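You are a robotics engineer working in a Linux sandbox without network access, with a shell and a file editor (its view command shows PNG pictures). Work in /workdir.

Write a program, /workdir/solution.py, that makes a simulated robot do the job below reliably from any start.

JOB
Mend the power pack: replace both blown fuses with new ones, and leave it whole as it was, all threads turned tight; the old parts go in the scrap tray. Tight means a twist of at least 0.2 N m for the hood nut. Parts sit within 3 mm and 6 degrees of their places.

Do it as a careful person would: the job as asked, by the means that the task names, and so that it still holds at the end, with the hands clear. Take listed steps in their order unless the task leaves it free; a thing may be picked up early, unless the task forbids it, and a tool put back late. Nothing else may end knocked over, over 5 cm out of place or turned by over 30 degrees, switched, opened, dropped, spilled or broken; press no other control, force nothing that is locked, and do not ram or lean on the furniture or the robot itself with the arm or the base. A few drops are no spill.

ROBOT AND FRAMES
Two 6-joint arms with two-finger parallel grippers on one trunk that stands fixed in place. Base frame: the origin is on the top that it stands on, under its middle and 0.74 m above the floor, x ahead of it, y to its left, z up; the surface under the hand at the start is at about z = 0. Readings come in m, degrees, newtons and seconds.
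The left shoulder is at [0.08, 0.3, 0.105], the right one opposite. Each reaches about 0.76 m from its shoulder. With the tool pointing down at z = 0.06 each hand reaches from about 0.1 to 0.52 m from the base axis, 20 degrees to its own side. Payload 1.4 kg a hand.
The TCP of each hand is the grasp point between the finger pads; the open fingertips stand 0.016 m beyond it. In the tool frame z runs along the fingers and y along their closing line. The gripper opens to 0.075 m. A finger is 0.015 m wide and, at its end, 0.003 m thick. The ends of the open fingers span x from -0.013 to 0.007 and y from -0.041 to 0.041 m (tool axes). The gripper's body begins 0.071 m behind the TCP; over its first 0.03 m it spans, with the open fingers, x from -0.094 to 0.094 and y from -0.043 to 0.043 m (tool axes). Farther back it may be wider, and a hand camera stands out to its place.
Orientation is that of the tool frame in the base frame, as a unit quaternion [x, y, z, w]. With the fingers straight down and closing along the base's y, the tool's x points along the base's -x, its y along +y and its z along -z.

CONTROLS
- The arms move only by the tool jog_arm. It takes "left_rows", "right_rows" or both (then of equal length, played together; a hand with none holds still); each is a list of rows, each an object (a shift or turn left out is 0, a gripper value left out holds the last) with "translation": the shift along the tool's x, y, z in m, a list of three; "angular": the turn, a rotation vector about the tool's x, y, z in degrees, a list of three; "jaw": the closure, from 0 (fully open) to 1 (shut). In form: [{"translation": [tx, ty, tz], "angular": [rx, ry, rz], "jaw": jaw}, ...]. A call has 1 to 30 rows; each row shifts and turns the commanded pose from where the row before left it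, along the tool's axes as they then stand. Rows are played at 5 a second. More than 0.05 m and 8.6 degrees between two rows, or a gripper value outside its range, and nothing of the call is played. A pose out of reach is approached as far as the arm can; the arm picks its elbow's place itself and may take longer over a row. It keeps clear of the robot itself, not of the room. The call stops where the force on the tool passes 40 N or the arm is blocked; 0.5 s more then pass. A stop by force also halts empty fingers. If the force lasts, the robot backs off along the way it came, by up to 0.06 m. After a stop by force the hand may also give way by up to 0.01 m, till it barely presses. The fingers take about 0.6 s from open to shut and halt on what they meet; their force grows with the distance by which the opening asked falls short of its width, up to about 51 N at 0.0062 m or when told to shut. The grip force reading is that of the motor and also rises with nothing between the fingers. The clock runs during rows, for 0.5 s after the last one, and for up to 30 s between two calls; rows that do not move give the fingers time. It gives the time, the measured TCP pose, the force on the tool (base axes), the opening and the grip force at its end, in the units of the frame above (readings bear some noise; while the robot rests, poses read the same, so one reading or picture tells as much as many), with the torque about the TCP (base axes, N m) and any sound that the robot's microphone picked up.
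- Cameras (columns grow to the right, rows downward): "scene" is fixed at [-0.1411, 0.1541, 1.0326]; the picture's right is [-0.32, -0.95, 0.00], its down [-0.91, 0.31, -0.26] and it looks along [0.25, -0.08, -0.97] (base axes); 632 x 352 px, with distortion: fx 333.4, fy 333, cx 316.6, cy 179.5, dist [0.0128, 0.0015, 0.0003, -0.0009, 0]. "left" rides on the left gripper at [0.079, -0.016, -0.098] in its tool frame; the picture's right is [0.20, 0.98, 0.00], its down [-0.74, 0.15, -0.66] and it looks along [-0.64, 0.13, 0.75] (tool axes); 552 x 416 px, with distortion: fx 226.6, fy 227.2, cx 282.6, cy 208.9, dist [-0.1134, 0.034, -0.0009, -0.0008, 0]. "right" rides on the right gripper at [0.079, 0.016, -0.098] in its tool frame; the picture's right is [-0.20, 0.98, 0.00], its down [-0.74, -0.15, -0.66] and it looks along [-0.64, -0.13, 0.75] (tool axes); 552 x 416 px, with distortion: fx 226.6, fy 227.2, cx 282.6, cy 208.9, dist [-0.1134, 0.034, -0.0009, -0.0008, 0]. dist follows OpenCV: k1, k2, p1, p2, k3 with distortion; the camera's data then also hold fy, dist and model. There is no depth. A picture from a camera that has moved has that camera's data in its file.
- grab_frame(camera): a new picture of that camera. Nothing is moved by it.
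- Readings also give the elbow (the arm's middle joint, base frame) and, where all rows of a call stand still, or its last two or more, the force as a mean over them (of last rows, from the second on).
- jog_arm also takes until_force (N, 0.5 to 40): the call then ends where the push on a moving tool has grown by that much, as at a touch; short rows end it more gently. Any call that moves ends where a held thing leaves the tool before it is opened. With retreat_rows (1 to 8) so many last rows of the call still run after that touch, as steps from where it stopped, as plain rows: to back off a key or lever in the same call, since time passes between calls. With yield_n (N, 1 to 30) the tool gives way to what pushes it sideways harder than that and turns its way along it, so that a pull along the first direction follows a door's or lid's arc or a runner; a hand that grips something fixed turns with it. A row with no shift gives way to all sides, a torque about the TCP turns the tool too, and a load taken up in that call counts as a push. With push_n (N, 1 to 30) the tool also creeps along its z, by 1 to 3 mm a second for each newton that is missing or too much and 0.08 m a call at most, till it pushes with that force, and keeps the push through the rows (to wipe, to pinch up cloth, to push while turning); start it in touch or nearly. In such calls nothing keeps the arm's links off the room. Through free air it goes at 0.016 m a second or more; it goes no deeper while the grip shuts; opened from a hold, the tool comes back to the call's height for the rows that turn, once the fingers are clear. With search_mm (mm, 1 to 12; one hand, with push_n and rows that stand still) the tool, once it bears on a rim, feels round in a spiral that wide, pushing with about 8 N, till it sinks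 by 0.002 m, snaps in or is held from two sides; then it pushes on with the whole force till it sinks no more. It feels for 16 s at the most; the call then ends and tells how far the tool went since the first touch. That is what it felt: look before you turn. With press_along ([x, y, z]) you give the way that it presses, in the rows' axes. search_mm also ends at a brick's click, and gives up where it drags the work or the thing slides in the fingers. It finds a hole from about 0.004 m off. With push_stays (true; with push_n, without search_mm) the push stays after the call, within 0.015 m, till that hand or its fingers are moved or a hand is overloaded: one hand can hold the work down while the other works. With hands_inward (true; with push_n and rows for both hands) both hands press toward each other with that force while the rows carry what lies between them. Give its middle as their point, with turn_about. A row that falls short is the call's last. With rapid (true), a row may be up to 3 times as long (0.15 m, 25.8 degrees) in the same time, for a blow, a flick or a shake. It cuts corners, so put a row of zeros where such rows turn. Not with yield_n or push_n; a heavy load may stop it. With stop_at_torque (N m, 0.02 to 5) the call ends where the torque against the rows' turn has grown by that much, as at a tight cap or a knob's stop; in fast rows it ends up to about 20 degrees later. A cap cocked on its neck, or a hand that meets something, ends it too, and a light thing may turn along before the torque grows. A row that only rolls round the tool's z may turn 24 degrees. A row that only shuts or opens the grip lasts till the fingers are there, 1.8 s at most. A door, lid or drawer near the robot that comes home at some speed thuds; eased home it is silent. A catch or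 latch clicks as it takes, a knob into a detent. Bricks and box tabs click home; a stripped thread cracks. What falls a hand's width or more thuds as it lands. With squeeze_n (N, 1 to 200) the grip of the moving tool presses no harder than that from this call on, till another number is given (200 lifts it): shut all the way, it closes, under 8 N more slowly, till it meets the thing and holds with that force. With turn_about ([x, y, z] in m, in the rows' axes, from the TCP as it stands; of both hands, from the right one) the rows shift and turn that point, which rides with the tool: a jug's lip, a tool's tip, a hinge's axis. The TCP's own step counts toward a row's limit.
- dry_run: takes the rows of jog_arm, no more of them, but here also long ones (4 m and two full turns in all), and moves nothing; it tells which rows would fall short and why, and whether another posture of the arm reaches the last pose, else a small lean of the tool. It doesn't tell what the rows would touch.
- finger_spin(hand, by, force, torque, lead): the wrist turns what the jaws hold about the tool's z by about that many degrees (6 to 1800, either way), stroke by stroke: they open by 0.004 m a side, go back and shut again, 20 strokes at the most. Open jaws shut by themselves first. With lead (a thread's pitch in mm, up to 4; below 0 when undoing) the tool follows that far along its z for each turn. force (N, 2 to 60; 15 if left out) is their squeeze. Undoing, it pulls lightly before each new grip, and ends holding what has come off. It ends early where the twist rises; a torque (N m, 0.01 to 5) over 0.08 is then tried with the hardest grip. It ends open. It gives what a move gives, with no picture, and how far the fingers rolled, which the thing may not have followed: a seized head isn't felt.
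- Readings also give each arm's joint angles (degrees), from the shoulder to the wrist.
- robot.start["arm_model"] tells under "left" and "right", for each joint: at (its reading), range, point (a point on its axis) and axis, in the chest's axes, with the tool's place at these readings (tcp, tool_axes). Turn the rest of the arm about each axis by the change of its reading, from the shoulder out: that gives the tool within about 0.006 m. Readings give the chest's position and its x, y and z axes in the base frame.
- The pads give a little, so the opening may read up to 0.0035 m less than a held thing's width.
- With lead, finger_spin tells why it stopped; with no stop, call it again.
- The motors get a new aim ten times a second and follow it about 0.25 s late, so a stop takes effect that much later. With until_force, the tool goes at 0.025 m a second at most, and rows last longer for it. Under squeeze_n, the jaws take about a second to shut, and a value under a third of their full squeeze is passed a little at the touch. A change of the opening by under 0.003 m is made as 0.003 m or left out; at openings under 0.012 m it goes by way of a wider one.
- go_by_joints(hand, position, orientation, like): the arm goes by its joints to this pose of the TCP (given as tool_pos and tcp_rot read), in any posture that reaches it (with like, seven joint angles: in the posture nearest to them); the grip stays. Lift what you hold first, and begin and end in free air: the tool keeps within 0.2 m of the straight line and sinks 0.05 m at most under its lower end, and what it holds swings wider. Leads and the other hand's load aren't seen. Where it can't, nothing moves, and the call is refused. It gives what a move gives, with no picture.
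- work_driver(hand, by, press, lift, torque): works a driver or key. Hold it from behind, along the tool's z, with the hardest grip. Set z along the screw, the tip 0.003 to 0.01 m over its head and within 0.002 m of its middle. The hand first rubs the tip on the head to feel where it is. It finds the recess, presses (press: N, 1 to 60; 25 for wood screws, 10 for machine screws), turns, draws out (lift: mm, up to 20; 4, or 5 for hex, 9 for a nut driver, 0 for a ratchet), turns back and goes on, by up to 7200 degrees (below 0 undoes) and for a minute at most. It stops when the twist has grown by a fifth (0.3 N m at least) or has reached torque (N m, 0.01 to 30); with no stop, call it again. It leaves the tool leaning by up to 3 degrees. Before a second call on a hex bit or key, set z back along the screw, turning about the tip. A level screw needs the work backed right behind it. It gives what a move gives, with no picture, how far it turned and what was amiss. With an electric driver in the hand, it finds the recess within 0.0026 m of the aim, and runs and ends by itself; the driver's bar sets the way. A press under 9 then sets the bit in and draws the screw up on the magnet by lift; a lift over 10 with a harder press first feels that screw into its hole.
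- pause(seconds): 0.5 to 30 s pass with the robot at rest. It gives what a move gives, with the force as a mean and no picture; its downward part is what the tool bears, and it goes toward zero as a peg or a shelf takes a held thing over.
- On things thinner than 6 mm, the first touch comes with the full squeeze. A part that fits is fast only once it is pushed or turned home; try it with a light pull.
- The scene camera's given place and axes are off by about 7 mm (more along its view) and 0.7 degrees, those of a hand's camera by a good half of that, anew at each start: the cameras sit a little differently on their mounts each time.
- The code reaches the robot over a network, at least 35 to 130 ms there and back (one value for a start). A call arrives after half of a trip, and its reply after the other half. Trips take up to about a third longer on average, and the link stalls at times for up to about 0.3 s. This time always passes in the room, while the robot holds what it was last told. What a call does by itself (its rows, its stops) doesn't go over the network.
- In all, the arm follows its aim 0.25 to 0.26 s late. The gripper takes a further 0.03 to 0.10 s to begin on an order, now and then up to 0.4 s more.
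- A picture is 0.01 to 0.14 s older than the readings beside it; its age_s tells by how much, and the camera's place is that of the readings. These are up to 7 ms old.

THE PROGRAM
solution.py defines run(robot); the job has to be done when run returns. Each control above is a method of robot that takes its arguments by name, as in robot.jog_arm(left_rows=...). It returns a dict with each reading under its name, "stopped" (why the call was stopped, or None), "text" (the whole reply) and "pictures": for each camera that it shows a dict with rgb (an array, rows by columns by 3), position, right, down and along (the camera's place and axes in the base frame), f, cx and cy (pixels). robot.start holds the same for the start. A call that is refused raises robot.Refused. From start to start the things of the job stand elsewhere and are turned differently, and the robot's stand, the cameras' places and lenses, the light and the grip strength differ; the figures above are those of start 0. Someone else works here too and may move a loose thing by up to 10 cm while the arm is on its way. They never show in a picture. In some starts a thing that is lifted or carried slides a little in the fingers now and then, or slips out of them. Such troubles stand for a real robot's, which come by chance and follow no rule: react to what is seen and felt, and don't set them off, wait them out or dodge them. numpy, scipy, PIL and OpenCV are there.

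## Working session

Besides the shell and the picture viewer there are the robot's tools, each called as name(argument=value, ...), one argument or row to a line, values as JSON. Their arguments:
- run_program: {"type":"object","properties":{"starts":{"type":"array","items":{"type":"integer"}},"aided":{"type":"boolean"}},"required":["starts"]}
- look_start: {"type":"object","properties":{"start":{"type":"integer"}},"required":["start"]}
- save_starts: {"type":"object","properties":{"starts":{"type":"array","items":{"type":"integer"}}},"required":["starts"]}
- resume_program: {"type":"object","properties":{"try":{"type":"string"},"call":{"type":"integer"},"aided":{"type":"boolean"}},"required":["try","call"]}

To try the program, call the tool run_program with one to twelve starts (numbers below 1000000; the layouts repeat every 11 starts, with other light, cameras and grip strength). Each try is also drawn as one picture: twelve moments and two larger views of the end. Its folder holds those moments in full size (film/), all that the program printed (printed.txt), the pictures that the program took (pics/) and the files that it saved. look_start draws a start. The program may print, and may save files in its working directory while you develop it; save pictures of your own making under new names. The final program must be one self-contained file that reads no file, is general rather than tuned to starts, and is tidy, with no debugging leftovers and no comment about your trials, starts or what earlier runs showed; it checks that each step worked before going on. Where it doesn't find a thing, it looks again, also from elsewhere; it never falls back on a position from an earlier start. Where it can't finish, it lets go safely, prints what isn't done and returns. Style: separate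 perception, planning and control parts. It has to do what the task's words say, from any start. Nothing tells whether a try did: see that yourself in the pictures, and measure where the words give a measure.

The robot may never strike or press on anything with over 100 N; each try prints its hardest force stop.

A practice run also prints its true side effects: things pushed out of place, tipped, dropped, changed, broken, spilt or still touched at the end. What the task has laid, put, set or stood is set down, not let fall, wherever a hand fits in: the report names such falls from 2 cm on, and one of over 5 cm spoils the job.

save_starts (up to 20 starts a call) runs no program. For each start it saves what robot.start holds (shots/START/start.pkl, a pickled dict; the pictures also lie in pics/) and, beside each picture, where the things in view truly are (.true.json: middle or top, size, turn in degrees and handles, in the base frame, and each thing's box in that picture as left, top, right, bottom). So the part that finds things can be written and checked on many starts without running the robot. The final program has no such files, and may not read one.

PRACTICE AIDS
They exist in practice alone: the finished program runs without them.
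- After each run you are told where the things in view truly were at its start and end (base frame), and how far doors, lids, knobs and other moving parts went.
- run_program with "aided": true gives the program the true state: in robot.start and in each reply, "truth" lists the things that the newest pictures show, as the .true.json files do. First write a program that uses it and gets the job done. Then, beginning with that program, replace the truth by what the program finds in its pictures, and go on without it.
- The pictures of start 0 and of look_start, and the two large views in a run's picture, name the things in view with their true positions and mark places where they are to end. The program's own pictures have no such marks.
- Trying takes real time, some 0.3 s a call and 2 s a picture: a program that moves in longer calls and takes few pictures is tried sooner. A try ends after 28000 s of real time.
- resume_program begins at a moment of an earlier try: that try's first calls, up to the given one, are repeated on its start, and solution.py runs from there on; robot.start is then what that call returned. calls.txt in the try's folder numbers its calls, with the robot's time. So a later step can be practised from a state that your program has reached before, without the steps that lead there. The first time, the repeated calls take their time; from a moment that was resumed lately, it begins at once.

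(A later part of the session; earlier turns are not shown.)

```bash
cd /workdir/src && cat p3*.py
```

```text
# ======================================================================================
# Planning: what is where, which grasp to take and which way to go
# ======================================================================================

TRAVEL_HEIGHT = 0.15
JOINT_SLACK = 4.0
ROOM = 0.02  # the distance that a way should keep from everything


@dataclass(eq=False)
class Thing:
    kind: str  # "nut", "hood", "blown fuse" or "new fuse"
    pose: np.ndarray
    place: str = None  # "pack" (mounted), "hand" or the surface that it lies on; None while that isn't known


def box(pose, low, high):
    """An obstacle between two corners of a frame, as (inverse pose of its middle, half size)."""
    low, high = np.asarray(low, float), np.asarray(high, float)
    return inverse(pose @ frame((low + high) / 2)), (high - low) / 2


def block(pose, half, bottom, top):
    return box(pose, (-half[0], -half[1], bottom), (half[0], half[1], top))


def corners_of(obstacle):
    to_box, half = obstacle
    return apply(inverse(to_box), lattice(-half, half, 1.0))


def boxes_of(thing):
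    if thing.kind == "hood":
        return [block(thing.pose, PACK_HALF, DECK, HOOD_TOP), block(thing.pose, (0.032, 0.008), HOOD_TOP, HANDLE_TOP)]
    if thing.kind == "nut":
        return [block(thing.pose, (NUT_RADIUS, NUT_RADIUS), -NUT_HEIGHT / 2, NUT_HEIGHT / 2)]
    return [block(thing.pose, (FUSE_LENGTH / 2, FUSE_RADIUS), -FUSE_RADIUS, FUSE_RADIUS)]


def distance_to(points, obstacles):
    """Each point's distance from the nearest obstacle; below zero inside one."""
    beyond = np.array([np.abs(apply(to_box, points)) - half for to_box, half in obstacles])
    return (np.linalg.norm(np.maximum(beyond, 0), axis=-1) + np.minimum(beyond.max(-1), 0)).min(0)


TRUNK = [((0, 0, -0.05), (0, 0, 0.03), 0.05), ((0, 0, 0), (0, 0, 0.075), 0.035), ((0, 0, 0.09), (-0.14, 0, 0.5), 0.018),
         ((0.06, 0.3, 0), (0.06, 0.3, 0.1), 0.04), ((0.06, -0.3, 0), (0.06, -0.3, 0.1), 0.04)]  # rods: ends and radius


@dataclass
class World:
    """What is known of the table. The fixtures are poses, or None while they haven't been seen."""
    pack: np.ndarray = None
    tray: np.ndarray = None
    rest: np.ndarray = None
    leaflet: np.ndarray = None  # at the middle of its front foot, with y toward its back
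    table: TableMap = None
    things: list = field(default_factory=list)

    def all(self, kind):
        return [thing for thing in self.things if thing.kind == kind]

    def obstacles(self, without=(), floor=0.0):
        """All that a hand working on a surface at this height has to keep off."""
        found = [block(frame((0.06, y, 0)), (0.04, 0.104), -0.01, 0.008) for y in (0.3, -0.3)]  # the arms' foot plates
        if self.pack is not None:
            found += [block(self.pack, PACK_HALF, 0, DECK), box(self.pack, (-0.064, 0.018, 0), (0.08, 0.052, 0.084))]
            found += [block(self.pack @ frame(stud), (0.004, 0.004), -0.06, 0) for stud in STUDS]
            found += [block(self.pack @ frame(holder), (0.022, 0.008), -0.02, 0.002) for holder in HOLDERS]
        if self.tray is not None:
            for axis, side in itertools.product((0, 1), (1, -1)):
                wall = TRAY_HALF.copy()
                wall[axis] = 0.003
                found.append(block(self.tray @ frame(np.eye(3)[axis] * side * (TRAY_HALF[axis] - 0.003)), wall, 0, TRAY_RIM))
        if self.rest is not None:
            found += [block(self.rest @ frame(cradle), (0.003, 0.01), 0, REST_TOP) for cradle in CRADLES]
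            if floor < REST_BASE / 2:
                found.append(block(self.rest, REST_HALF, 0, REST_BASE))
        if self.leaflet is not None:
            board = self.leaflet @ frame(rotation=turn(-LEAFLET_LEAN * X))
            found.append(box(board, (-LEAFLET_WIDTH / 2, 0, 0), (LEAFLET_WIDTH / 2, 0.2, LEAFLET_LENGTH)))
        return found + [part for thing in self.things if thing.place and thing not in without for part in boxes_of(thing)]

    def screens(self, height=0.0):
        """The corners of all that is tall enough to hide things lying at this height."""
        ball = unit(lattice((-1, -1, -1), (1, 1, 1), 1))
        rods = [np.vstack([start + radius * ball, end + radius * ball]) for start, end, radius in TRUNK]
        small = self.all("nut") + self.all("new fuse") + self.all("blown fuse")
        return rods + [corners for corners in map(corners_of, self.obstacles(small)) if corners[:, 2].max() > height + 0.03]

    def surfaces(self):
        """Where a loose thing can lie, as {name: (pose, half size)}, the highest first."""
        hood, = self.all("hood")
        tops = {"hood": (hood.pose if hood.place in ("pack", "table") else None, HOOD_TOP, PACK_HALF),
                "board": (self.pack if hood.place != "pack" else None, DECK, PACK_HALF),
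                "rest": (self.rest, REST_BASE, REST_HALF), "tray": (self.tray, TRAY_FLOOR, TRAY_HALF),
                "table": (np.eye(4), 0.0, np.array([0.6, 0.7]))}
        return {name: (shifted(pose, height * Z), half) for name, (pose, height, half) in tops.items() if pose is not None}

    def locate(self, view, kind, near, radius):
        """The nuts or fuses that a view shows within this radius of a pose, as (certainty, pose, surface)."""
        surfaces = {name: (shifted(top, HEIGHT_AT_REST[kind] * Z), half) for name, (top, half) in self.surfaces().items()}

        def surface_hit(point):
            return next((name for name, (top, half) in surfaces.items()
                         if (np.abs(apply(inverse(top), view.at_height(point, top[2, 3]))[:2]) < half).all()), None)

        found = []
        for name, (top, half) in surfaces.items():
            size = np.linalg.norm(half)
            if apart(top, near) < radius + size:
                centre, reach = (top, size) if size < radius else (levelled(near, top[2, 3]), radius)
                seen = find_small(view.behind(self.screens(top[2, 3] - HEIGHT_AT_REST[kind])), kind, centre[:3, 3], reach)
                found += [(certainty, pose, name) for certainty, pose in seen
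                          if surface_hit(pose[:3, 3]) == name and apart(pose, near) < radius]
        return found


def hand_points(opening, held=None, grasp=None):
    """Points over the hand and over the underside of what it holds, in the tool frame."""
    outlines = [finger_outline(z, opening) for z in (FINGERTIP, 0.006, -0.004, -0.014, -0.025, -0.035, -0.05)]
    finger = np.vstack([np.vstack([outline, (outline + np.roll(outline, 1, 0)) / 2]) for outline in outlines])
    half = opening / 2 + 0.02
    parts = [finger, finger * [1, -1, 1],
             lattice((-0.094, -half, -0.055), (0.007, half, -0.055), 0.013),  # the fingers' slides
             lattice((-0.094, -0.043, -0.071), (0.007, 0.043, -0.071), 0.015),  # the body
             lattice((0.07, -0.03, -0.122), (0.097, 0.03, -0.095), 0.03),  # the camera
             lattice((-0.07, -0.025, -0.22), (-0.018, 0.025, -0.1), 0.052)]  # the wrist
    if held is not None:
        to_box, half = boxes_of(held)[0]
        parts.append(apply(grasp @ inverse(held.pose) @ inverse(to_box), lattice(-half, half * [1, 1, -1], 0.012)))
    return np.vstack(parts)


WRIST_MOTOR = lattice((0.04, -0.025, -0.025), (0.1, 0.025, 0.025), 0.06)
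OWN_MARGIN = 0.006


def room_at(kinematics, poses, points, obstacles):
    """For each tool pose, the least distance of the hand from the obstacles and from the robot itself."""
    shoulders, elbows, wrists, _ = zip(*(kinematics.skeleton(kinematics.joints(pose)) for pose in poses))
    cloud = np.array([np.vstack([apply(pose, points), apply(wrist, WRIST_MOTOR)]) for pose, wrist in zip(poses, wrists)])
    distances = [distance_to(cloud, obstacles)]
    for start, end, radius in TRUNK + [(np.array(shoulders)[:, None], np.array(elbows)[:, None], 0.035)]:
        offsets, rod = cloud - start, np.subtract(end, start)
        share = np.clip((offsets * rod).sum(-1) / (rod * rod).sum(-1), 0, 1)
        distances.append(np.linalg.norm(offsets - share[..., None] * rod, axis=-1) - radius - OWN_MARGIN)
    return np.min(distances, axis=(0, 2))


def within_reach(kinematics, pose):
    """The pose with the fingers leant outward by as little as the joints need, or None."""
    across = heading(kinematics.bearing(pose) - 90)
    leant = (turned(pose, lean * across) for lean in range(0, 41, 4))
    return next((candidate for candidate in leant if kinematics.slack(candidate) >= JOINT_SLACK), None)


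def joint_line(kinematics, start, end, step=0.03):
    """Poses from just after start up to end along which all joints move evenly."""
    first, last = kinematics.joints(start), kinematics.joints(end)
    for count in itertools.count(max(1, int(np.abs(last - first).max() / 12))):
        poses = [kinematics.forward(q) for q in np.linspace(first, last, count + 1)]
        if all(np.linalg.norm(a[:3, 3] - b[:3, 3]) < step and np.trace(a[:3, :3].T @ b[:3, :3]) > 2.982
               for a, b in zip(poses, poses[1:])):
            return poses[1:]


def vias(kinematics, first, last):
    """Poses to pass on a detour: nearer to the arm's foot or farther out, with the hand turning earlier or later."""
    for (swung, spun), radius in itertools.product(((0.5, 0.5), (0.7, 1), (0.3, 0), (0.5, 1), (0.5, 0)), (0.16, 0.22, 0.28)):
        shares = np.array([swung] * 5 + [spun])
        middle = kinematics.forward((1 - shares) * kinematics.joints(first) + shares * kinematics.joints(last))
        via = within_reach(kinematics, frame(kinematics.polar(radius, kinematics.bearing(middle), middle[2, 3]), middle[:3, :3]))
        if via is not None:
            yield via


def plan_ways(kinematics, start, goal, points, obstacles):
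    """Ways up, across and down to the goal: first those that keep well clear, then the closer ones."""
    def raised(pose, height):
        return pose if pose[2, 3] >= height else within_reach(kinematics, shifted(pose, (height - pose[2, 3]) * Z))

    close_ways = []
    lowest = min(start[2, 3], goal[2, 3])
    for height in [lowest] + [h for h in (0.11, TRAVEL_HEIGHT, 0.177) if h > lowest + 0.005]:
        first, last = raised(start, height), raised(goal, height)
        if first is None or last is None:
            continue
        for stops in itertools.chain([[first, last]], ([first, via, last] for via in vias(kinematics, first, last))):
            way = straight_line(start, first, 0.025) if first is not start else []
            for a, b in zip(stops, stops[1:]):
                way += joint_line(kinematics, a, b)
            way += straight_line(last, goal, 0.025) if last is not goal else []
            room = room_at(kinematics, [start] + way, points, obstacles)
            if room.min() >= min(ROOM, room[0], room[-1]):
                yield way
            elif room.min() > min(0.0, room[0], room[-1]):
                close_ways.append((len(way) + 40 * (np.maximum(1 - room / ROOM, 0) ** 2).sum(), way))
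    yield from (way for _, way in sorted(close_ways, key=lambda entry: entry[0]))


def backed_off(kinematics, tool, distance):
    """The pose this far back along the fingers."""
    return within_reach(kinematics, tool @ frame(-distance * Z))


def room_to_work(kinematics, tool, points, obstacles):
    """The room that the hand has at a pose and on the last of its way there; -1 if it is out of reach."""
    approach = [tool] + [backed_off(kinematics, tool, distance) for distance in (0.025, 0.05)]
    if kinematics.slack(tool) < JOINT_SLACK + 2 or any(pose is None for pose in approach):
        return -1.0
    return room_at(kinematics, approach, points, obstacles).min()


HOOD_LEAN = 12  # without it the wrist couldn't lift the hood clear of the studs
GRIP_DEPTH = {"hood": HANDLE_TOP - 0.005, "nut": FINGERTIP - NUT_HEIGHT / 2,  # the thing's origin along the tool's z
              "new fuse": FINGERTIP - FUSE_RADIUS, "blown fuse": FINGERTIP - FUSE_RADIUS}


@dataclass(frozen=True)
class Grasp:
    """How the hand stands to a thing: turned about the vertical, leant about the jaws' line and rolled across it."""
    width: float  # of the thing between the pads
    gap: float  # beside each open finger
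    yaw: float
    lean: float = 0.0
    roll: float = 0.0

    @property
    def opening(self):
        return self.width + 2 * self.gap

    @property
    def standoff(self):
        """How much higher than planned the hand stops when its lower fingertip meets the surface."""
        return (self.opening / 2 + 0.0025) * np.sin(np.radians(abs(self.roll)))

    def tool(self, thing):
        """The tool's pose for this grasp of the thing where it is."""
        rotation = turn((yaw_of(thing.pose) + self.yaw) * Z) @ turn(self.roll * X) @ turn(-self.lean * Y) @ FINGERS_DOWN
        between_pads = np.array([-0.002 + 0.007 * np.sin(np.radians(self.lean)), 0, GRIP_DEPTH[thing.kind]])
        return frame(thing.pose[:3, 3] - rotation @ between_pads, rotation)

    def hold(self, thing, tool):
        """The thing's pose in the tool frame once the fingers have shut on it; its x or y points to the hand's camera."""
        seen = inverse(tool) @ thing.pose
        pitch = np.degrees(np.arctan2(-seen[0, 2], -seen[2, 2]))
        spin = 0 if thing.kind == "nut" else 90 * round(self.yaw / 90) % (360 if thing.kind == "hood" else 180)
        flip = 180 * (thing.kind == "hood")
        return frame(seen[:3, 3] * [1, 0, 1], turn(pitch * Y) @ turn(180 * X) @ turn((flip - spin) * Z))

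    def is_square(self, kind):
        """Whether the thing can be mounted straight from this grasp."""
        if kind == "hood":
            return self.lean >= HOOD_LEAN
        return self.lean == 0 and (kind == "nut" or self.yaw % 180 == 0 and abs(self.roll) <= 10)


def grasp_choices(kind):
    leans, rolls = (0, 10, -10, 20, -20, 30, 40), (0, 10, -10, 20, -20)
    if kind == "hood":
        return [Grasp(HANDLE_WIDTH, 0.012, yaw, lean) for yaw in (0, 180) for lean in (-HOOD_LEAN, 0, HOOD_LEAN, 2 * HOOD_LEAN)]
    if kind == "nut":
        return [Grasp(2 * NUT_RADIUS, 0.008, yaw, lean) for yaw in range(0, 360, 20) for lean in leans]
    across = [Grasp(2 * FUSE_RADIUS, gap, flip + askew, lean, roll) for flip in (0, 180) for lean in leans for roll in rolls
              for gap, askew in ((0.007, 0), (0.004, 0), (0.008, 18), (0.008, -18))]
    return across + [Grasp(FUSE_LENGTH, 0.005, yaw, lean) for yaw in (90, 270) for lean in leans]


def plan_grasps(world, thing, arms):
    """The possible (kinematics, grasp) pairs for a loose thing, the best first."""
    obstacles = world.obstacles(without=[thing], floor=thing.pose[2, 3] - HEIGHT_AT_REST[thing.kind])
    choices = grasp_choices(thing.kind)
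    hands = {opening: hand_points(opening) for opening in {grasp.opening for grasp in choices}}
    ranked = []
    for kinematics, grasp in itertools.product(arms, choices):
        tool = grasp.tool(thing)
        room = room_to_work(kinematics, tool, hands[grasp.opening], obstacles)
        if room > 0:
            q = kinematics.joints(tool)
            askew = 0 if thing.kind == "nut" else abs((grasp.yaw + 45) % 90 - 45)
            cost = (60 * max(0.0, 1 - room / 0.012) + 20 * (not grasp.is_square(thing.kind)) + 5e3 * max(0.0, 0.007 - grasp.gap)
                    + 0.3 * abs(grasp.lean) + 0.7 * abs(grasp.roll) + 0.6 * askew + 0.05 * abs(q[5])
                    + 2 * max(0.0, q[2] - 146) + 80 * max(0.0, apart(tool, frame(kinematics.base)) - 0.28))
            ranked.append((cost, room, kinematics, grasp))
    return sorted(ranked, key=lambda entry: entry[0])


def facing(kinematics, pose):
    """The pose, or the same turned half round, whichever has its x toward the arm's foot."""
    return pose if (kinematics.base - pose[:3, 3])[:2] @ pose[:2, 0] > 0 else pose @ level((0, 0, 0), 180)


def plan_set_downs(world, kinematics, thing, hold, opening, places):
    """Tool poses that put the held thing at one of these (cost, pose) places, the best first."""
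    points, obstacles = hand_points(opening), world.obstacles(without=[thing])
    ranked = []
    for cost, place in places:
        tool = place @ inverse(hold)
        tool = shifted(tool, -min(0.0, apply(tool, points)[:, 2].min() - place[2, 3] + HEIGHT_AT_REST[thing.kind]) * Z)
        room = room_to_work(kinematics, tool, points, obstacles)
        if room > 0:
            ranked.append((cost + 60 * max(0.0, 1 - room / ROOM) + 0.1 * abs(kinematics.joints(tool)[5]), tool))
    return [tool for _, tool in sorted(ranked, key=lambda entry: entry[0])]


def table_places(world, thing, arms):
    """Bare places on the table for a thing that all these arms can get at, as (cost, pose)."""
    to_box, half = boxes_of(thing)[0]
    underside = apply(inverse(thing.pose) @ inverse(to_box), lattice(-half, half * [1, 1, -1], 0.02))
    spots = lattice((-0.1, -0.6, HEIGHT_AT_REST[thing.kind]), (0.4, 0.6, HEIGHT_AT_REST[thing.kind]), 0.02)
    radii = np.array([np.linalg.norm((spots - kinematics.base)[:, :2], axis=1) for kinematics in arms])
    costs = 2000 * ((radii - 0.21) ** 2).sum(0) + 50 * np.linalg.norm((spots - thing.pose[:3, 3])[:, :2], axis=1)
    near = (radii.max(0) < 0.4) & (radii.min(0) > 0.14)
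    obstacles, places = world.obstacles(without=[thing]), []
    for yaw in range(0, 360, 30):
        footprints = spots[near, None] + apply(level((0, 0, 0), yaw), underside)
        clear = np.minimum(world.table.bare_around(footprints), distance_to(footprints, obstacles)).min(1)
        crowding = 100 * np.maximum(1 - clear / 0.08, 0) ** 2
        places += [(cost, level(spot, yaw)) for cost, spot in zip((costs[near] + crowding)[clear > 0.012], spots[near][clear > 0.012])]
    return sorted(places, key=lambda place: place[0])[:240]


def tray_places(world, thing):
    """Places in the tray for a blown fuse, as (cost, pose)."""
    obstacles = world.obstacles(without=[thing])
    poses = [world.tray @ level((x, 0, TRAY_FLOOR + FUSE_RADIUS), yaw) for x in (-0.022, 0, 0.022) for yaw in range(0, 360, 30)]
    clearances = [distance_to(apply(pose, FUSE_SHAPE[0]), obstacles).min() for pose in poses]
    off_centre = [10 * (apart(pose, world.tray) < 0.01) for pose in poses]
    return [(cost + 40 * max(0.0, 1 - clear / ROOM), pose) for cost, clear, pose in zip(off_centre, clearances, poses) if clear > 0.004]


def stroke_range(kinematics, nut):
    """The lowest and the highest yaw to which the hand can turn about a mounted nut."""
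    middle = kinematics.bearing(nut.pose)

    def fits(yaw):
        return kinematics.slack(pointing_down(nut.pose[:3, 3] + 0.015 * Z, yaw)) > JOINT_SLACK

    return [middle + side * next(by for by in range(0, 121, 5) if by == 120 or not fits(middle + side * (by + 10))) for side in (-1, 1)]


# ---- where to look from --------------------------------------------------------------

LOOKOUT_HEIGHT = 0.16
HOME = (-15, 0.2, 0)  # the bearing toward the other arm, the radius and the hand's spin
TOUR = [HOME, (30, 0.21, 0), (105, 0.18, -65), (70, 0.21, 0), (70, 0.21, 90)]


def station(kinematics, bearing, radius, spin):
    sign = kinematics.sign
    return within_reach(kinematics, pointing_down(kinematics.polar(radius, -sign * bearing, LOOKOUT_HEIGHT), -sign * (bearing + spin)))


def pack_lookouts(kinematics, pack):
    """Poses over the nearer half of the pack that differ as much as they can."""
    stud = min((apply(pack, stud) for stud in STUDS), key=lambda point: np.linalg.norm(point - kinematics.base))
    for share, spin in ((0.5, 65), (1, 0), (0.5, -65)):
        at = levelled(shifted(pack, share * (stud - pack[:3, 3])), LOOKOUT_HEIGHT)
        yield within_reach(kinematics, pointing_down(at[:3, 3], kinematics.bearing(at) - kinematics.sign * spin))


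def lookouts(arms, near):
    """(kinematics, pose) pairs from which to search the table, beginning near a pose."""
    rings = [(bearing, 0.19) for bearing in range(-60, 136, 32)] + [(bearing, 0.29) for bearing in range(36, 111, 24)]
    pairs = [(kinematics, station(kinematics, bearing, radius, spin))
             for kinematics in arms for bearing, radius in rings for spin in (0, -75, 75)]
    pairs = [(kinematics, pose) for kinematics, pose in pairs if pose is not None]
    chosen = []
    while pairs:  # a pose like one that was used already comes later
        costs = [apart(pose, near) + 0.1 * sum(apart(pose, used) < 0.03 for _, used in chosen)
                 + 0.05 * (bool(chosen) and kinematics is not chosen[-1][0]) for kinematics, pose in pairs]
        chosen.append(pairs.pop(int(np.argmin(costs))))
        yield chosen[-1]
```

```bash
cd /workdir/src && cat p4*.py
```

```text
# ======================================================================================
# Control: one arm, moved in true poses
# ======================================================================================

FULL_OPENING = 0.075
MOST_ROWS = 30


class Trouble(Exception):
    """A step has not worked out."""


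class Arm:
    """`read` is the tool's pose as the motors tell it, and `aim` the pose that they are told to hold."""

    def __init__(self, robot, side):
        self.robot, self.side = robot, side
        self.kinematics = Kinematics(side)
        self.held = self.hold = None  # the thing in the fingers and its pose in the tool frame
        self.is_square = False  # whether it can be mounted from this hold
        self.sounds = []
        self.take(robot.start)
        self.aim = self.read
        picture = robot.start["pictures"][side]
        self.mount = calibrate_mount(picture, self.opening, inverse(self.read) @ stated_camera_pose(picture))
        self.tint = camera_tint(picture, self.opening, self.mount)

    @property
    def pose(self):
        return self.kinematics.true_pose(self.read)

    def take(self, reply):
        self.read = frame(reply[f"{self.side}_tool_pos"], Rotation.from_quat(reply[f"{self.side}_tcp_rot"]).as_matrix())
        self.opening = reply[f"{self.side}_grip_width"]
        self.sounds.append(str(reply.get("heard", "")))
        if self.held is not None:
            self.held.pose = self.pose @ self.hold

    def look(self):
        view = View(self.robot.grab_frame(camera=self.side)["pictures"][self.side], self.pose @ self.mount, self.tint)
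        view.block(apply(self.pose, corners) for corners in hand_parts(self.opening))
        return view

    def rows(self, aims):
        steps = (inverse(last) @ aim for last, aim in zip([self.aim] + aims, aims))
        return [{"translation": step[:3, 3].tolist(), "angular": turn_between(np.eye(4), step).tolist()} for step in steps]

    def play(self, aims, opening=None, **options):
        """Sends the motors through these aims. Returns whether that went to its end."""
        for first in range(0, len(aims), MOST_ROWS):
            part = aims[first:first + MOST_ROWS]
            rows = self.rows(part)
            if opening is not None:
                rows[0]["jaw"] = 1 - opening / FULL_OPENING
            reply = self.robot.jog_arm(**{f"{self.side}_rows": rows}, **options)
            self.take(reply)
            self.aim = self.read if reply["stopped"] else part[-1]
            if self.held is not None and "left the tool" in str(reply["stopped"]):
                lost = self.held
                lost.place = self.held = None
                raise Trouble(f"the {lost.kind} slipped out of the fingers")
            if reply["stopped"]:
                return False
        return True

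    def relax(self):
        """With nothing pressing on the tool, the aim can be no farther from it than the joints' friction allows."""
        shift = np.clip(self.aim[:3, 3] - self.read[:3, 3], -0.0015, 0.0015)
        self.aim = turned(shifted(self.read, shift), np.clip(turn_between(self.read, self.aim), -0.3, 0.3))

    def press(self, goal, step=0.004, turn_step=7.0, **options):
        """Aims along a straight line, whatever is in the way. Returns whether nothing stopped the move."""
        return self.play(straight_line(self.aim, self.kinematics.read_pose(goal), step, turn_step), **options)

    def move(self, goal, step=0.015, **options):
        """Goes along a straight line through free air."""
        if not self.press(goal, step, **options):
            raise Trouble(f"the {self.side} hand met something")
        self.relax()

    def settle(self, goal, tolerance=0.0007):
        """Corrects the aim till the tool has come to the goal."""
        wanted = self.kinematics.read_pose(goal)
        for _ in range(5):
            self.relax()
            shift, rotation = wanted[:3, 3] - self.read[:3, 3], turn_between(self.read, wanted)
            if np.abs(shift * [1, 1, 0.6]).max() < tolerance and np.abs(rotation).max() < 0.5:
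                break
            self.play(straight_line(self.aim, turned(shifted(self.aim, 0.8 * shift), 0.7 * rotation), 0.015))
        self.relax()

    def reaches(self, way):
        """Whether the robot can follow these poses without meeting itself."""
        aims = [self.kinematics.read_pose(pose) for pose in way[::-1][::len(way) // MOST_ROWS + 1][::-1]]
        return "fall short" not in self.robot.dry_run(**{f"{self.side}_rows": self.rows(aims)})["text"]

    def go(self, goal, world, opening=None, then=()):
        """Travels to the goal clear of all that is known, if there is a way and it can go on from there through `then`."""
        points = hand_points(max(self.opening, opening or 0), self.held, self.hold)
        ways = plan_ways(self.kinematics, self.pose, goal, points, world.obstacles(without=[self.held]))
        way = next((way for way in itertools.islice(ways, 4) if self.reaches(way + list(then))), None)
        if way is None:
            return False
        if not self.play([self.kinematics.read_pose(pose) for pose in way], opening):
            raise Trouble(f"the {self.side} hand was stopped on its way")
        self.relax()
        return True

    def leave_start(self):
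        """Swings out to the side before drawing back, since something tall may stand right under the hand."""
        kinematics = self.kinematics
        swung = kinematics.joints(self.pose)
        swung[0] = min(-kinematics.sign * kinematics.bearing(self.pose), HOME[0])
        self.release(0.02)
        self.play(joint_line(kinematics, self.pose, kinematics.forward(swung)))
        self.move(station(kinematics, swung[0], *HOME[1:]), step=0.02)

    def back_off(self, distance):
        goal = backed_off(self.kinematics, self.pose, distance)
        if goal is not None:
            self.move(goal, step=0.01)

    def touch(self, goal, beyond=0.007):
        """Comes down on what is expected at the goal and stays there lightly. Returns how far above it that is."""
        for _ in range(3):
            pressed = self.press(shifted(goal, -beyond * Z), until_force=6)
            if pressed or self.pose[2, 3] < goal[2, 3] + 0.002:
                break
        above = self.pose[2, 3] - goal[2, 3]
        self.stop_pressing()
        return above

    def stop_pressing(self):
        if self.aim is not self.read:
            self.play(straight_line(self.aim, self.read, 0.01))

    def grip(self, squeeze=200):
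        """Shuts the fingers and returns how wide the thing between them reads."""
        self.play([self.aim], opening=0.0, squeeze_n=squeeze)
        self.relax()
        return self.opening

    def carry(self, thing, hold, square=True):
        self.held, self.hold, self.is_square = thing, hold, square
        thing.place, thing.pose = "hand", self.pose @ hold

    def release(self, opening, place=None):
        """Opens the fingers; what they held is then at this place."""
        if self.held is not None:
            self.held.place, self.held = place, None
        self.play([self.aim], opening=opening)
        self.relax()

    def heard(self, sound):
        """Whether there was such a sound since this was last asked."""
        sounds, self.sounds = self.sounds, []
        return any(sound in text for text in sounds)

    def twist(self):
        """How far the tool lags behind its aim about the vertical, which grows with the torque."""
        return turn_between(self.read, self.aim)[2]


def check_width(arm, width, what):
    """The pads give a little, so a thing reads somewhat thinner than it is."""
    if not width - 0.004 < arm.opening < width + 0.0015:
        raise Trouble(f"the fingers didn't shut on the {what}")


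class NutWork:
    """Turns a nut on its stud, stroke by stroke. The nut's pose follows the thread."""

    OPENING, SQUEEZE, DEPTH = 0.04, 30, 0.012
    TIGHT_LAG = 2.6  # beyond the lag of free turning; the wrist gives about 7 degrees per N m

    def __init__(self, arm, nut):
        self.arm, self.nut = arm, nut
        self.low, self.high = stroke_range(arm.kinematics, nut)
        self.axis, self.height = nut.pose[:2, 3].copy(), nut.pose[2, 3]
        self.hold = frame(self.DEPTH * Z, turn(180 * X))

    @property
    def yaw(self):
        middle = (self.low + self.high) / 2
        return middle + wrapped(yaw_of(self.arm.pose) - 180 - middle)

    def tool(self, yaw, above=0.0):
        return level((*self.axis, self.height + above), yaw + 180) @ inverse(self.hold)

    def swing(self, to, above, **options):
        yaws = np.linspace(self.yaw, to, 2 + int(abs(to - self.yaw) / 18))[1:]
        return self.arm.play([self.arm.kinematics.read_pose(self.tool(yaw, above)) for yaw in yaws], rapid=True, **options)

    def stroke(self, to, above=0.0, **options):
        """Turns the gripped nut. Returns by how many turns, and whether that went to its end."""
        start = self.yaw
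        done = self.swing(to, above, **options)
        turns = (self.yaw - start) / 360
        self.height = np.clip(self.height + turns * THREAD_PITCH, NUT_SEATED, NUT_FREE)
        self.nut.pose = level((*self.axis, self.height))
        return abs(turns), done

    def regrip(self, yaw, squeeze):
        self.arm.release(self.OPENING, "pack")
        self.hold = frame(self.DEPTH * Z, turn(180 * X))
        self.swing(yaw, 0.001)
        self.arm.settle(self.tool(yaw, 0.001), tolerance=0.0012)
        self.arm.grip(squeeze)
        check_width(self.arm, 2 * NUT_RADIUS, "nut")

    def comes_up(self):
        """Pulls lightly at the gripped nut."""
        start = self.arm.pose
        self.arm.press(shifted(start, 0.011 * Z))
        if self.arm.pose[2, 3] - start[2, 3] > 0.0055:
            return True
        self.arm.press(start)
        return False

    def undo(self):
        """Ends with the nut in the fingers, just over the stud."""
        turned_by = 0.0
        while turned_by < 10:
            self.regrip(self.low, self.SQUEEZE)
            turned_by += self.stroke(self.high, 0.001)[0]
            if self.height > NUT_FREE - 0.001 and self.comes_up():
                return self.arm.carry(self.nut, self.hold)
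        raise Trouble("the nut doesn't come off")

    def start_thread(self):
        """Sets the held nut over the stud's tip, feeling around for it if it doesn't drop on at once."""
        arm, yaw, stud = self.arm, self.yaw, self.axis
        self.hold = arm.hold
        rings = [(0, 0)] + [(0.0013, angle) for angle in range(0, 360, 60)] + [(0.0026, angle) for angle in range(0, 360, 30)]
        for radius, angle in rings:
            self.axis = stud + radius * heading(angle)[:2]
            arm.settle(self.tool(yaw, 0.009), tolerance=0.0005)
            arm.press(self.tool(yaw, -0.005), step=0.003)
            if arm.pose[2, 3] < self.tool(yaw, 0.0025)[2, 3]:
                self.axis = (stud + self.axis) / 2
                arm.held, self.nut.place = None, "pack"
                return
            arm.move(self.tool(yaw, 0.009))
        raise Trouble("the nut doesn't go onto its stud")

    def tighten(self, free_lag):
        """Turns the nut on in small steps with the hardest grip. Returns whether that made it tight."""
        self.regrip(self.yaw + 30 * ((self.high - self.yaw) // 30), 200)
        start, most = self.yaw, 0.0
        for step in range(1, 17):
            self.arm.press(self.tool(start - 4 * step))
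            most = max(most, -self.arm.twist() - free_lag)
            if most > self.TIGHT_LAG or step > 8 and most < 0.8:
                break
        return most > 0.75 * self.TIGHT_LAG

    def do_up(self):
        """Runs the gripped nut down and tightens it. Returns how many turns that took."""
        turned_by, lags = 0.0, []
        while turned_by < 9:
            turns, free = self.stroke(self.low, -0.003 if turned_by < 1.5 else -0.0005, stop_at_torque=0.15)
            turned_by += turns
            lag = -self.arm.twist()
            if free and lag < 1.5 + min(lags, default=lag):
                lags.append(lag)
            elif self.tighten(np.median(lags or [0.6])):
                self.arm.release(self.OPENING)
                return turned_by
            self.regrip(self.high, self.SQUEEZE)
        raise Trouble("the nut doesn't get tight")


class ClipWork:
    """Takes a fuse out of its clips or puts one in. The seat's x points to the hand's camera."""

    OPENING = 0.02
    HOLD = frame((-0.002, 0, GRIP_DEPTH["new fuse"]), turn(180 * X))

    def __init__(self, arm, seat):
        self.arm, self.seat = arm, seat

    def tool(self, along=0.0, up=0.0, lean=0.0):
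        hold = self.HOLD if self.arm.held is None else self.arm.hold
        return self.seat @ frame((along, 0, up), turn(lean * Y)) @ inverse(hold)

    def rise(self):
        """How far the hand is above where it holds a seated fuse."""
        return self.arm.pose[2, 3] - self.tool()[2, 3]

    def pull(self, fuse):
        arm = self.arm
        arm.move(self.tool(), step=0.005)
        arm.settle(self.tool(), tolerance=0.001)
        arm.grip()
        check_width(arm, 2 * FUSE_RADIUS, fuse.kind)
        hold = frame((inverse(arm.pose) @ self.seat)[:3, 3] * [1, 0, 1], turn(180 * X))
        for up in (0.028, 0.038, 0.048):
            arm.press(within_reach(arm.kinematics, self.tool(up=up)), step=0.005)
            if self.rise() > up - 0.008:
                check_width(arm, 2 * FUSE_RADIUS, fuse.kind)
                arm.relax()
                return arm.carry(fuse, hold)
        arm.press(self.tool())
        raise Trouble("the fuse doesn't come out")

    def ready(self):
        """The pose from which a held fuse goes in."""
        return self.tool(-0.0025, 0.014, 9)

    def push_in(self):
        """Dips the near end into its clip, slides it against the end stop, levels the fuse and presses it home."""
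        arm = self.arm
        arm.press(self.tool(-0.0025, 0.005, 9), step=0.003)
        arm.press(self.tool(0.006, 0.004, 9), step=0.003)
        arm.press(self.tool(0.005, 0.001), step=0.003, turn_step=3)
        arm.heard("snap")
        for depth in (0.022, 0.032):
            arm.press(self.tool(0.002, -depth))
            arm.press(self.tool(0, -0.002), step=0.01)
            if arm.heard("snap") and self.rise() < 0.004 or self.rise() < 0.001:
                return True
        arm.move(self.ready(), step=0.005)
        return False
```

```bash
cd /workdir/src && cat p5*.py
```

```text
# ======================================================================================
# The job
# ======================================================================================

ATTEMPTS = 8
HOOD_LIFT = 0.063
SURE = 0.42  # the certainty from which a sighting of a nut or a fuse counts


class Job:
    def __init__(self, robot):
        self.arms = [Arm(robot, side) for side in ("left", "right")]
        self.world = World()
        self.views = []  # of the first look round
        self.tours = 0
        self.emptied = set()  # the holders without a fuse
        self.hood = Thing("hood", np.eye(4))
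        self.nuts, self.blown, self.new = ([Thing(kind, np.eye(4)) for _ in range(2)] for kind in ("nut", "blown fuse", "new fuse"))
        self.world.things = [self.hood, *self.nuts, *self.blown, *self.new]

    def steps(self):
        """All that is to be done, as (what, how, with which things)."""
        def twice(what, how):
            return [(what.format(which), how, index) for index, which in enumerate(("first", "second"))]

        return [("draw the hands back", self.draw_back), ("find the pack", self.find_pack), ("find the tray and the new fuses", self.map_table),
                *twice("take the {} nut off", self.remove_nut), ("take the hood off", self.remove_hood),
                *twice("put the {} blown fuse in the tray", self.scrap_fuse), *twice("fit the {} new fuse", self.fit_fuse),
                ("put the hood back", self.fit_hood), *twice("screw the {} nut tight", self.fit_nut)]

    def attempt(self, what, how, *which):
        """Does one step, starting it afresh from wherever things are after a trouble. Returns whether it got done."""
        for failures in range(ATTEMPTS):
            try:
                if failures:
                    self.get_clear()
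                how(*which)
                return True
            except Trouble as trouble:
                print(f"Trying to {what}: {trouble}.")
        return False

    # ---- moving ----------------------------------------------------------------------

    def arm_of(self, kinematics):
        return next(arm for arm in self.arms if arm.kinematics is kinematics)

    def arm_near(self, pose):
        return min(self.arms, key=lambda arm: apart(pose, frame(arm.kinematics.base)))

    def withdraw(self, arm):
        home = station(arm.kinematics, *HOME)
        if apart(arm.pose, home) > 0.03 and not arm.go(home, self.world):
            raise Trouble(f"the {arm.side} hand finds no way back")

    def try_to_go(self, arm, goal, opening=None, then=()):
        """Takes one hand to a goal, with the other one out of its way. Returns whether there was a way."""
        if goal is None:
            return False
        self.withdraw(next(other for other in self.arms if other is not arm))
        return arm.go(goal, self.world, opening, then)

    def hover(self, arm, tool, height, opening=None):
        """Takes a hand to above a pose on the pack."""
        if not self.try_to_go(arm, within_reach(arm.kinematics, shifted(tool, height * Z)), opening):
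            raise Trouble(f"the {arm.side} hand finds no way to the pack")

    def get_clear(self):
        """Lets go of what is mounted and lifts the hands out of where they were at work."""
        for arm in self.arms:
            arm.stop_pressing()
            if arm.held is None:
                arm.release(min(arm.opening + 0.012, FULL_OPENING))
            rise = min(HOOD_LIFT, LOOKOUT_HEIGHT + 0.017 * (arm.held is self.hood) - arm.pose[2, 3])
            goal = within_reach(arm.kinematics, shifted(arm.pose, rise * Z))
            if rise > 0.01 and goal is not None:
                arm.move(goal, step=0.008)

    def draw_back(self):
        for arm in self.arms:
            arm.leave_start()

    def finish(self):
        for arm in self.arms:
            if arm.held is not None:
                self.park(arm)
            self.withdraw(arm)

    # ---- looking ---------------------------------------------------------------------

    def find_pack(self):
        """Looks round, finds the pack and measures the joints' offsets on it."""
        shots, sightings = [], []
        aside = (0, 12, -12, 22, -22)[self.tours % 5]
        self.tours += 1
        for arm, (bearing, radius, spin) in itertools.product(self.arms, TOUR):
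            if self.try_to_go(arm, station(arm.kinematics, bearing + aside / 2, radius, spin - aside), FULL_OPENING):
                shots.append((arm, arm.read, arm.look()))
        pack = find_pack([view for _, _, view in shots])
        if pack is None:
            raise Trouble("the pack is not in sight")
        self.note_closed_pack(pack)
        for arm in reversed(self.arms):
            for pose in pack_lookouts(arm.kinematics, pack):
                if self.try_to_go(arm, pose):
                    shots.append((arm, arm.read, arm.look()))
                    hood = find_hood(shots[-1][2], pack, radius=0.05)
                    if hood is not None:
                        sightings.append((arm.kinematics, arm.read, inverse(hood) @ arm.pose))
            if sum(kinematics is arm.kinematics for kinematics, _, _ in sightings) < 2:
                raise Trouble(f"the {arm.side} camera doesn't make out the hood")
        pack = calibrate_joints(sightings, pack)
        self.note_closed_pack(pack if pack[:2, 1] @ pack[:2, 3] > 0 else pack @ level((0, 0, 0), 180))
        for arm, read, view in shots:
            view.pose = arm.kinematics.true_pose(read) @ arm.mount
        self.views = [view for _, _, view in shots]

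    def note_closed_pack(self, pose):
        self.world.pack = self.hood.pose = levelled(pose)
        self.hood.place = "pack"
        for nut, stud in zip(self.nuts, STUDS):
            nut.pose, nut.place = levelled(self.hood.pose @ frame(stud), NUT_SEATED), "pack"

    def map_table(self):
        world = self.world
        views = [view.behind(world.screens()) for view in self.views]
        world.table = TableMap(views)
        world.leaflet = world.table.find_leaflet()
        views = [view.behind(world.screens()) for view in self.views]
        score, rest = max((find_slab(view, woodenness, REST_HALF, REST_BASE, view.eye, 0.2) for view in views), key=lambda found: found[0])
        world.rest = rest if score > 0.72 else None
        if not self.sees_tray(self.views):
            self.search(world.pack, "tray", self.sees_tray)
        for fuse in self.new:
            fuse.pose = world.pack
            if not self.sees(fuse, self.views):
                self.search_for(fuse)

    def sees_tray(self, views):
        """Notes where these views show the tray, if they do. What lies in it has moved with it."""
        world = self.world
        score, tray = max((find_slab(view.behind(world.screens()), redness, TRAY_HALF, TRAY_RIM / 2, view.eye, 0.22) for view in views),
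                          key=lambda found: found[0])
        if score < 0.5:
            return False
        if world.tray is not None:
            tray = level(tray[:3, 3], yaw_of(world.tray) + wrapped(yaw_of(tray) - yaw_of(world.tray), 180))
            for thing in world.things:
                if thing.place == "tray":
                    thing.pose = tray @ inverse(world.tray) @ thing.pose
        world.tray = tray
        return True

    def sees(self, thing, views, radius=None):
        """Notes where these views show a loose thing, if they do: anywhere, or within a radius of where it was."""
        if thing.kind == "hood":
            return self.sees_loose_hood(views[0], radius)
        others = [other for other in self.world.all(thing.kind) if other is not thing and other.place]
        found = [(certainty - (0 if radius is None else apart(pose, thing.pose)), pose, surface) for view in views
                 for certainty, pose, surface in self.world.locate(view, thing.kind, view.pose if radius is None else thing.pose, radius or 0.28)
                 if certainty > SURE and all(apart(pose, other.pose) > 0.014 for other in others)]
        if not found:
            return False
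        _, pose, thing.place = max(found, key=lambda entry: entry[0])
        turned_by = 0 if thing.kind == "nut" else wrapped(yaw_of(pose) - yaw_of(thing.pose), 180)
        thing.pose = level(pose[:3, 3], yaw_of(thing.pose) + turned_by)
        if thing.kind == "nut" and self.hood.place == "pack":
            for stud in STUDS:
                on_stud = levelled(self.hood.pose @ frame(stud), NUT_FREE)
                if apart(pose, on_stud) < 0.01:
                    thing.pose, thing.place = on_stud, "pack"
        return True

    def sees_loose_hood(self, view, radius):
        guess = levelled(self.hood.pose, HEIGHT_AT_REST["hood"])
        pose = find_hood(view, guess)
        if pose is None:
            pose = find_hood(view, guess if radius else level((*view.eye[:2], guess[2, 3]), yaw_of(guess)), radius=0.14, turns=46)
        if pose is not None:
            self.hood.pose, self.hood.place = levelled(pose, guess[2, 3]), "table"
        return pose is not None

    def search(self, near, what, sees):
        """Looks over the table with both hands' cameras, beginning near a pose, till a view shows what is sought."""
        for kinematics, pose in lookouts([arm.kinematics for arm in self.arms], near):
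            arm = self.arm_of(kinematics)
            if self.try_to_go(arm, pose) and sees([arm.look()]):
                return
        raise Trouble(f"the {what} is nowhere to be seen")

    def search_for(self, thing):
        thing.place = None
        self.search(thing.pose, thing.kind, lambda views: self.sees(thing, views))

    def look_at_pack(self, arm):
        """A view, and the pose in it of the mounted hood or else of the open pack, as this arm has it here."""
        for by in (0, 0.015 * Z, 0.02 * X, -0.04 * X):
            if np.any(by):
                arm.move(within_reach(arm.kinematics, shifted(arm.pose, by)))
            view = arm.look()
            if self.hood.place == "pack":
                pose = find_hood(view, self.hood.pose, radius=0.02, turns=4)
            else:
                pose = find_board(view, self.world.pack)
            if pose is not None:
                self.world.pack = levelled(pose)
                self.hood.pose = levelled(pose) if self.hood.place == "pack" else self.hood.pose
                return view, pose
        raise Trouble(f"the {arm.side} camera doesn't make out the pack")

    def slide_of_held(self, arm, view):
        """Measures where the held thing is in the fingers. Returns by how much that has changed."""
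        thing = arm.held
        if thing.kind == "hood":
            pose = find_hood(view, thing.pose, radius=0.015, turns=4)
        else:
            along_pads = np.abs(arm.hold[0, :3].round())
            pose, share = fit_shape(view, thing.kind, thing.pose, (*0.003 * along_pads, 0, 0, 0))
            pose = pose if share > 0.35 else None
        if pose is None:
            return np.inf
        slide = np.linalg.norm(pose[:3, 3] - thing.pose[:3, 3])
        arm.carry(thing, inverse(arm.pose) @ pose, arm.is_square)
        return slide

    # ---- picking up and setting down -------------------------------------------------

    def approach(self, thing, arms):
        """Takes a hand to just short of a loose thing, for the best grasp that can be reached."""
        for some in (arms, [arm for arm in self.arms if arm not in arms]):
            for _, _, kinematics, grasp in plan_grasps(self.world, thing, [arm.kinematics for arm in some])[:30]:
                arm, tool = self.arm_of(kinematics), grasp.tool(thing)
                if self.try_to_go(arm, backed_off(kinematics, tool, 0.05), grasp.opening, then=[tool]):
                    return arm, grasp
        raise Trouble(f"no hand gets at the {thing.kind}")

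    def close_in(self, arm, grasp, thing):
        """Comes down on a thing in stages, looking at each. Returns whether it is still where the grasp was planned."""
        planned = thing.pose
        for distance in (0.025, 0.01, None):
            if not self.sees(thing, [arm.look()], 0.13):
                thing.place = None
                return False
            if np.linalg.norm(thing.pose[:3, 3] - planned[:3, 3]) > 0.009 or np.linalg.norm(turn_between(planned, thing.pose)) > 15:
                return False
            if distance is not None:
                goal = grasp.tool(thing) @ frame(-distance * Z)
                arm.move(goal, step=0.008)
                arm.settle(goal)
        return True

    def pick_up(self, thing, arms):
        """Picks up a loose thing, with one of these arms if they can. Returns the arm."""
        for _ in range(ATTEMPTS):
            if thing.place is None:
                self.search_for(thing)
            arm, grasp = self.approach(thing, arms)
            if self.close_in(arm, grasp, thing):
                break
            arm.back_off(0.04)
        else:
            raise Trouble(f"the {thing.kind} isn't where it was seen")
        tool = grasp.tool(thing)
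        if thing.kind == "hood":
            arm.move(tool)
        else:
            thing.pose = shifted(thing.pose, (arm.touch(tool) - grasp.standoff) * Z)
        arm.grip(NutWork.SQUEEZE if thing.kind == "nut" else 200)
        check_width(arm, grasp.width, thing.kind)
        arm.carry(thing, grasp.hold(thing, arm.pose), grasp.is_square(thing.kind))
        self.slide_of_held(arm, arm.look())
        arm.back_off(0.04)
        return arm

    def set_down(self, arm, places, surface, still_there=lambda: True):
        """Sets the held thing down at the best of these places, unless a last look from above speaks against it."""
        thing = arm.held
        opening = arm.opening + 0.012
        for tool in plan_set_downs(self.world, arm.kinematics, thing, arm.hold, opening, places)[:30]:
            if self.try_to_go(arm, backed_off(arm.kinematics, tool, 0.05), then=[tool]):
                break
        else:
            raise Trouble(f"there is no place for the {thing.kind}")
        if not still_there():
            return
        arm.move(shifted(tool, 0.012 * Z))
        if arm.touch(tool) > 0.008:
            raise Trouble(f"something is in the way of the {thing.kind}")
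        arm.release(opening, surface)
        thing.pose = levelled(thing.pose, self.world.surfaces()[surface][0][2, 3] + HEIGHT_AT_REST[thing.kind])
        arm.back_off(0.05)
        if not self.sees(thing, [arm.look()], 0.13):
            self.search_for(thing)

    def park(self, arm, taker=None):
        """Sets the held thing down on the table, within reach of the arm that is to take it from there."""
        self.set_down(arm, table_places(self.world, arm.held, {arm.kinematics, (taker or arm).kinematics}), "table")

    def fetch(self, thing, arms, square=True):
        """Gets a loose thing into one of these hands, by way of the table if the first grasp won't do. Returns the arm."""
        for _ in range(ATTEMPTS):
            arm = next((arm for arm in self.arms if arm.held is thing), None)
            if arm is None:
                arm = self.pick_up(thing, arms)
            if arm in arms and (arm.is_square or not square):
                return arm
            self.park(arm, arm if arm in arms else arms[0])
        raise Trouble(f"there is no good grasp of the {thing.kind}")

    def put_aside(self, thing, arm):
        while thing.place != "table":
            self.park(self.fetch(thing, [arm], square=False))

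    # ---- taking the pack apart -------------------------------------------------------

    def remove_nut(self, index):
        nut = self.nuts[index]
        arm = self.arm_near(self.world.pack @ frame(STUDS[index]))
        if nut.place is None:
            self.search_for(nut)
        if nut.place == "pack":
            self.get_round_nut(arm, nut).undo()
            arm.back_off(0.02)
        self.put_aside(nut, arm)

    def get_round_nut(self, arm, nut):
        """Brings the open fingers down on both sides of a nut on its stud."""
        yaw, height = arm.kinematics.bearing(nut.pose), nut.pose[2, 3]
        self.hover(arm, NutWork(arm, nut).tool(yaw), 0.025, NutWork.OPENING)
        view, hood = self.look_at_pack(arm)
        stud = min((hood @ frame(stud + (height - STUD_TOP) * Z) for stud in STUDS), key=lambda pose: apart(pose, nut.pose))
        pose, share = fit_shape(view, "nut", stud, ON_THE_LEVEL)
        if share < 0.4:
            nut.place = None
            raise Trouble("the nut isn't on its stud")
        nut.pose = levelled(pose, height)
        work = NutWork(arm, nut)
        arm.move(work.tool(yaw, 0.002), step=0.008)
        return work

    def remove_hood(self):
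        hood = self.hood
        arm = self.arm_near(self.world.pack)
        if hood.place == "pack":
            grasp = Grasp(HANDLE_WIDTH, 0.012, 180 * (facing(arm.kinematics, hood.pose) is hood.pose), HOOD_LEAN)
            self.hover(arm, grasp.tool(hood), 0.03, grasp.opening)
            self.look_at_pack(arm)
            arm.move(grasp.tool(hood), step=0.008)
            arm.settle(grasp.tool(hood), tolerance=0.001)
            arm.grip()
            check_width(arm, HANDLE_WIDTH, "hood's handle")
            arm.carry(hood, grasp.hold(hood, arm.pose))
            self.slide_of_held(arm, arm.look())
            arm.move(shifted(arm.pose, HOOD_LIFT * Z), step=0.007)
            self.slide_of_held(arm, arm.look())
        self.put_aside(hood, arm)
        self.inspect_board(arm)

    def inspect_board(self, arm):
        """Looks at the open pack from where the hood is held over it. The clips tell which side is its front."""
        self.hover(arm, self.world.pack @ inverse(self.hood_hold(arm)), 0.045, FULL_OPENING)
        view, pack = self.look_at_pack(arm)
        return max(pack, pack @ level((0, 0, 0), 180), key=lambda pose: clips_seen(view, pose))

    def hood_hold(self, arm):
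        pack = Thing("hood", self.world.pack)
        return inverse(Grasp(HANDLE_WIDTH, 0.012, 180 * (facing(arm.kinematics, pack.pose) is pack.pose), HOOD_LEAN).tool(pack)) @ pack.pose

    def clip_work(self, arm, index, pack):
        return ClipWork(arm, facing(arm.kinematics, pack @ frame(HOLDERS[index])))

    def scrap_fuse(self, index):
        fuse, world = self.blown[index], self.world
        arm = self.arm_near(world.tray)
        if index not in self.emptied:
            self.hover(arm, self.clip_work(arm, index, world.pack).tool(), 0.03, ClipWork.OPENING)
            work = self.clip_work(arm, index, self.look_at_pack(arm)[1])
            arm.move(work.tool(up=0.013), step=0.008)
            arm.settle(work.tool(up=0.013))
            self.clip_work(arm, index, self.look_at_pack(arm)[1]).pull(fuse)
            self.emptied.add(index)
        for _ in range(ATTEMPTS):
            if fuse.place == "tray":
                return
            self.fetch(fuse, [arm], square=False)
            self.set_down(arm, tray_places(world, fuse), "tray", lambda: self.tray_unmoved(arm))
        raise Trouble("the blown fuse doesn't get into the tray")

    def tray_unmoved(self, arm):
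        known = self.world.tray
        if not self.sees_tray([arm.look()]):
            self.world.tray = None
            self.search(known, "tray", self.sees_tray)
            return False
        return apart(known, self.world.tray) < 0.008 and np.linalg.norm(turn_between(known, self.world.tray)) < 10

    # ---- putting it together again ---------------------------------------------------

    def fit_fuse(self, index):
        fuse = self.new[index]
        arm = self.fetch(fuse, self.arms)
        holder = min(self.emptied, key=lambda free: apart(self.world.pack @ frame(HOLDERS[free]), frame(arm.kinematics.base)))
        self.hover(arm, self.clip_work(arm, holder, self.world.pack).ready(), 0.02)
        for _ in range(3):
            for _ in range(2):
                view, pack = self.look_at_pack(arm)
                if self.slide_of_held(arm, view) > 0.002:
                    arm.is_square = False
                    raise Trouble("the fuse has slid in the fingers")
                work = self.clip_work(arm, holder, pack)
                arm.move(work.ready(), step=0.008)
                arm.settle(work.ready())
            if work.push_in():
                break
        else:
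            arm.is_square = False
            raise Trouble("the fuse doesn't go into its clips")
        arm.release(work.OPENING, "pack")
        fuse.pose = levelled(work.seat, HOLDERS[holder][2])
        arm.back_off(0.025)
        view, pack = self.look_at_pack(arm)
        if not shows_new_fuse(view, pack @ frame(HOLDERS[holder])):
            fuse.place = None
            raise Trouble("the new fuse isn't in its holder")
        self.emptied.remove(holder)

    def fit_hood(self):
        hood = self.hood
        arm = self.arm_near(self.world.pack)
        if hood.place != "hand":
            self.seat = self.inspect_board(arm)
        self.fetch(hood, [arm])
        seat = levelled(self.seat, self.seat[2, 3])
        seat = min(seat, seat @ level((0, 0, 0), 180), key=lambda pose: abs(arm.kinematics.joints(pose @ inverse(arm.hold))[5]))
        self.hover(arm, seat @ inverse(arm.hold), HOOD_LIFT)
        for radius, angle in [(0, 0)] + [(0.002, angle) for angle in range(0, 360, 60)]:
            for height in (HOOD_LIFT, 0.017)[radius > 0:]:
                if self.slide_of_held(arm, arm.look()) == np.inf:
                    raise Trouble("the hood can't be made out in the fingers")
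                tool = shifted(seat, radius * heading(angle)) @ inverse(arm.hold)
                arm.move(shifted(tool, height * Z), step=0.007)
                arm.settle(shifted(tool, height * Z))
            arm.press(shifted(tool, -0.004 * Z))
            if arm.pose[2, 3] < tool[2, 3] + 0.003:
                break
        else:
            raise Trouble("the hood doesn't go over the studs")
        arm.stop_pressing()
        arm.release(HANDLE_WIDTH + 0.024, "pack")
        hood.pose = levelled(hood.pose)
        arm.back_off(0.03)
        self.look_at_pack(arm)

    def fit_nut(self, index):
        stud = max(STUDS, key=lambda stud: -apart(self.hood.pose @ frame(stud), frame(self.arms[index].kinematics.base)))
        arm = self.arms[index]
        nut = min(self.nuts, key=lambda nut: apart(nut.pose, frame(arm.kinematics.base)))
        self.fetch(nut, [arm])
        on_stud = levelled(self.hood.pose @ frame(stud), NUT_FREE)
        tool = level(on_stud[:3, 3], arm.kinematics.bearing(on_stud) + 180 + 30) @ inverse(arm.hold)
        self.hover(arm, tool, 0.03)
        view, hood = self.look_at_pack(arm)
        if self.slide_of_held(arm, view) > 0.0012:
            arm.is_square = False
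            raise Trouble("the nut has slid in the fingers")
        tip, share = fit_shape(view, "stud", hood @ frame(stud), (0.0015, 0.0015, 0, 0, 0, 0), reaches=(3, 2, 1.5))
        offset = (inverse(hood) @ tip)[:3, 3] if share > 0.4 else stud
        arm.move(shifted(tool, 0.012 * Z), step=0.008)
        tip = apply(self.look_at_pack(arm)[1], offset)
        work = NutWork(arm, Thing("nut", level(tip + (NUT_FREE - STUD_TOP) * Z)))
        work.nut = nut
        work.start_thread()
        turns = work.do_up()
        arm.back_off(0.025)
        if turns < 4.5:
            raise Trouble("the nut has jammed before its seat")


def run(robot):
    job = Job(robot)
    steps = job.steps()
    while steps and job.attempt(*steps[0]):
        steps.pop(0)
    job.attempt("get the hands clear", job.finish)
    print("Not done: " + "; ".join(step[0] for step in steps) if steps else "The power pack is mended.")
```

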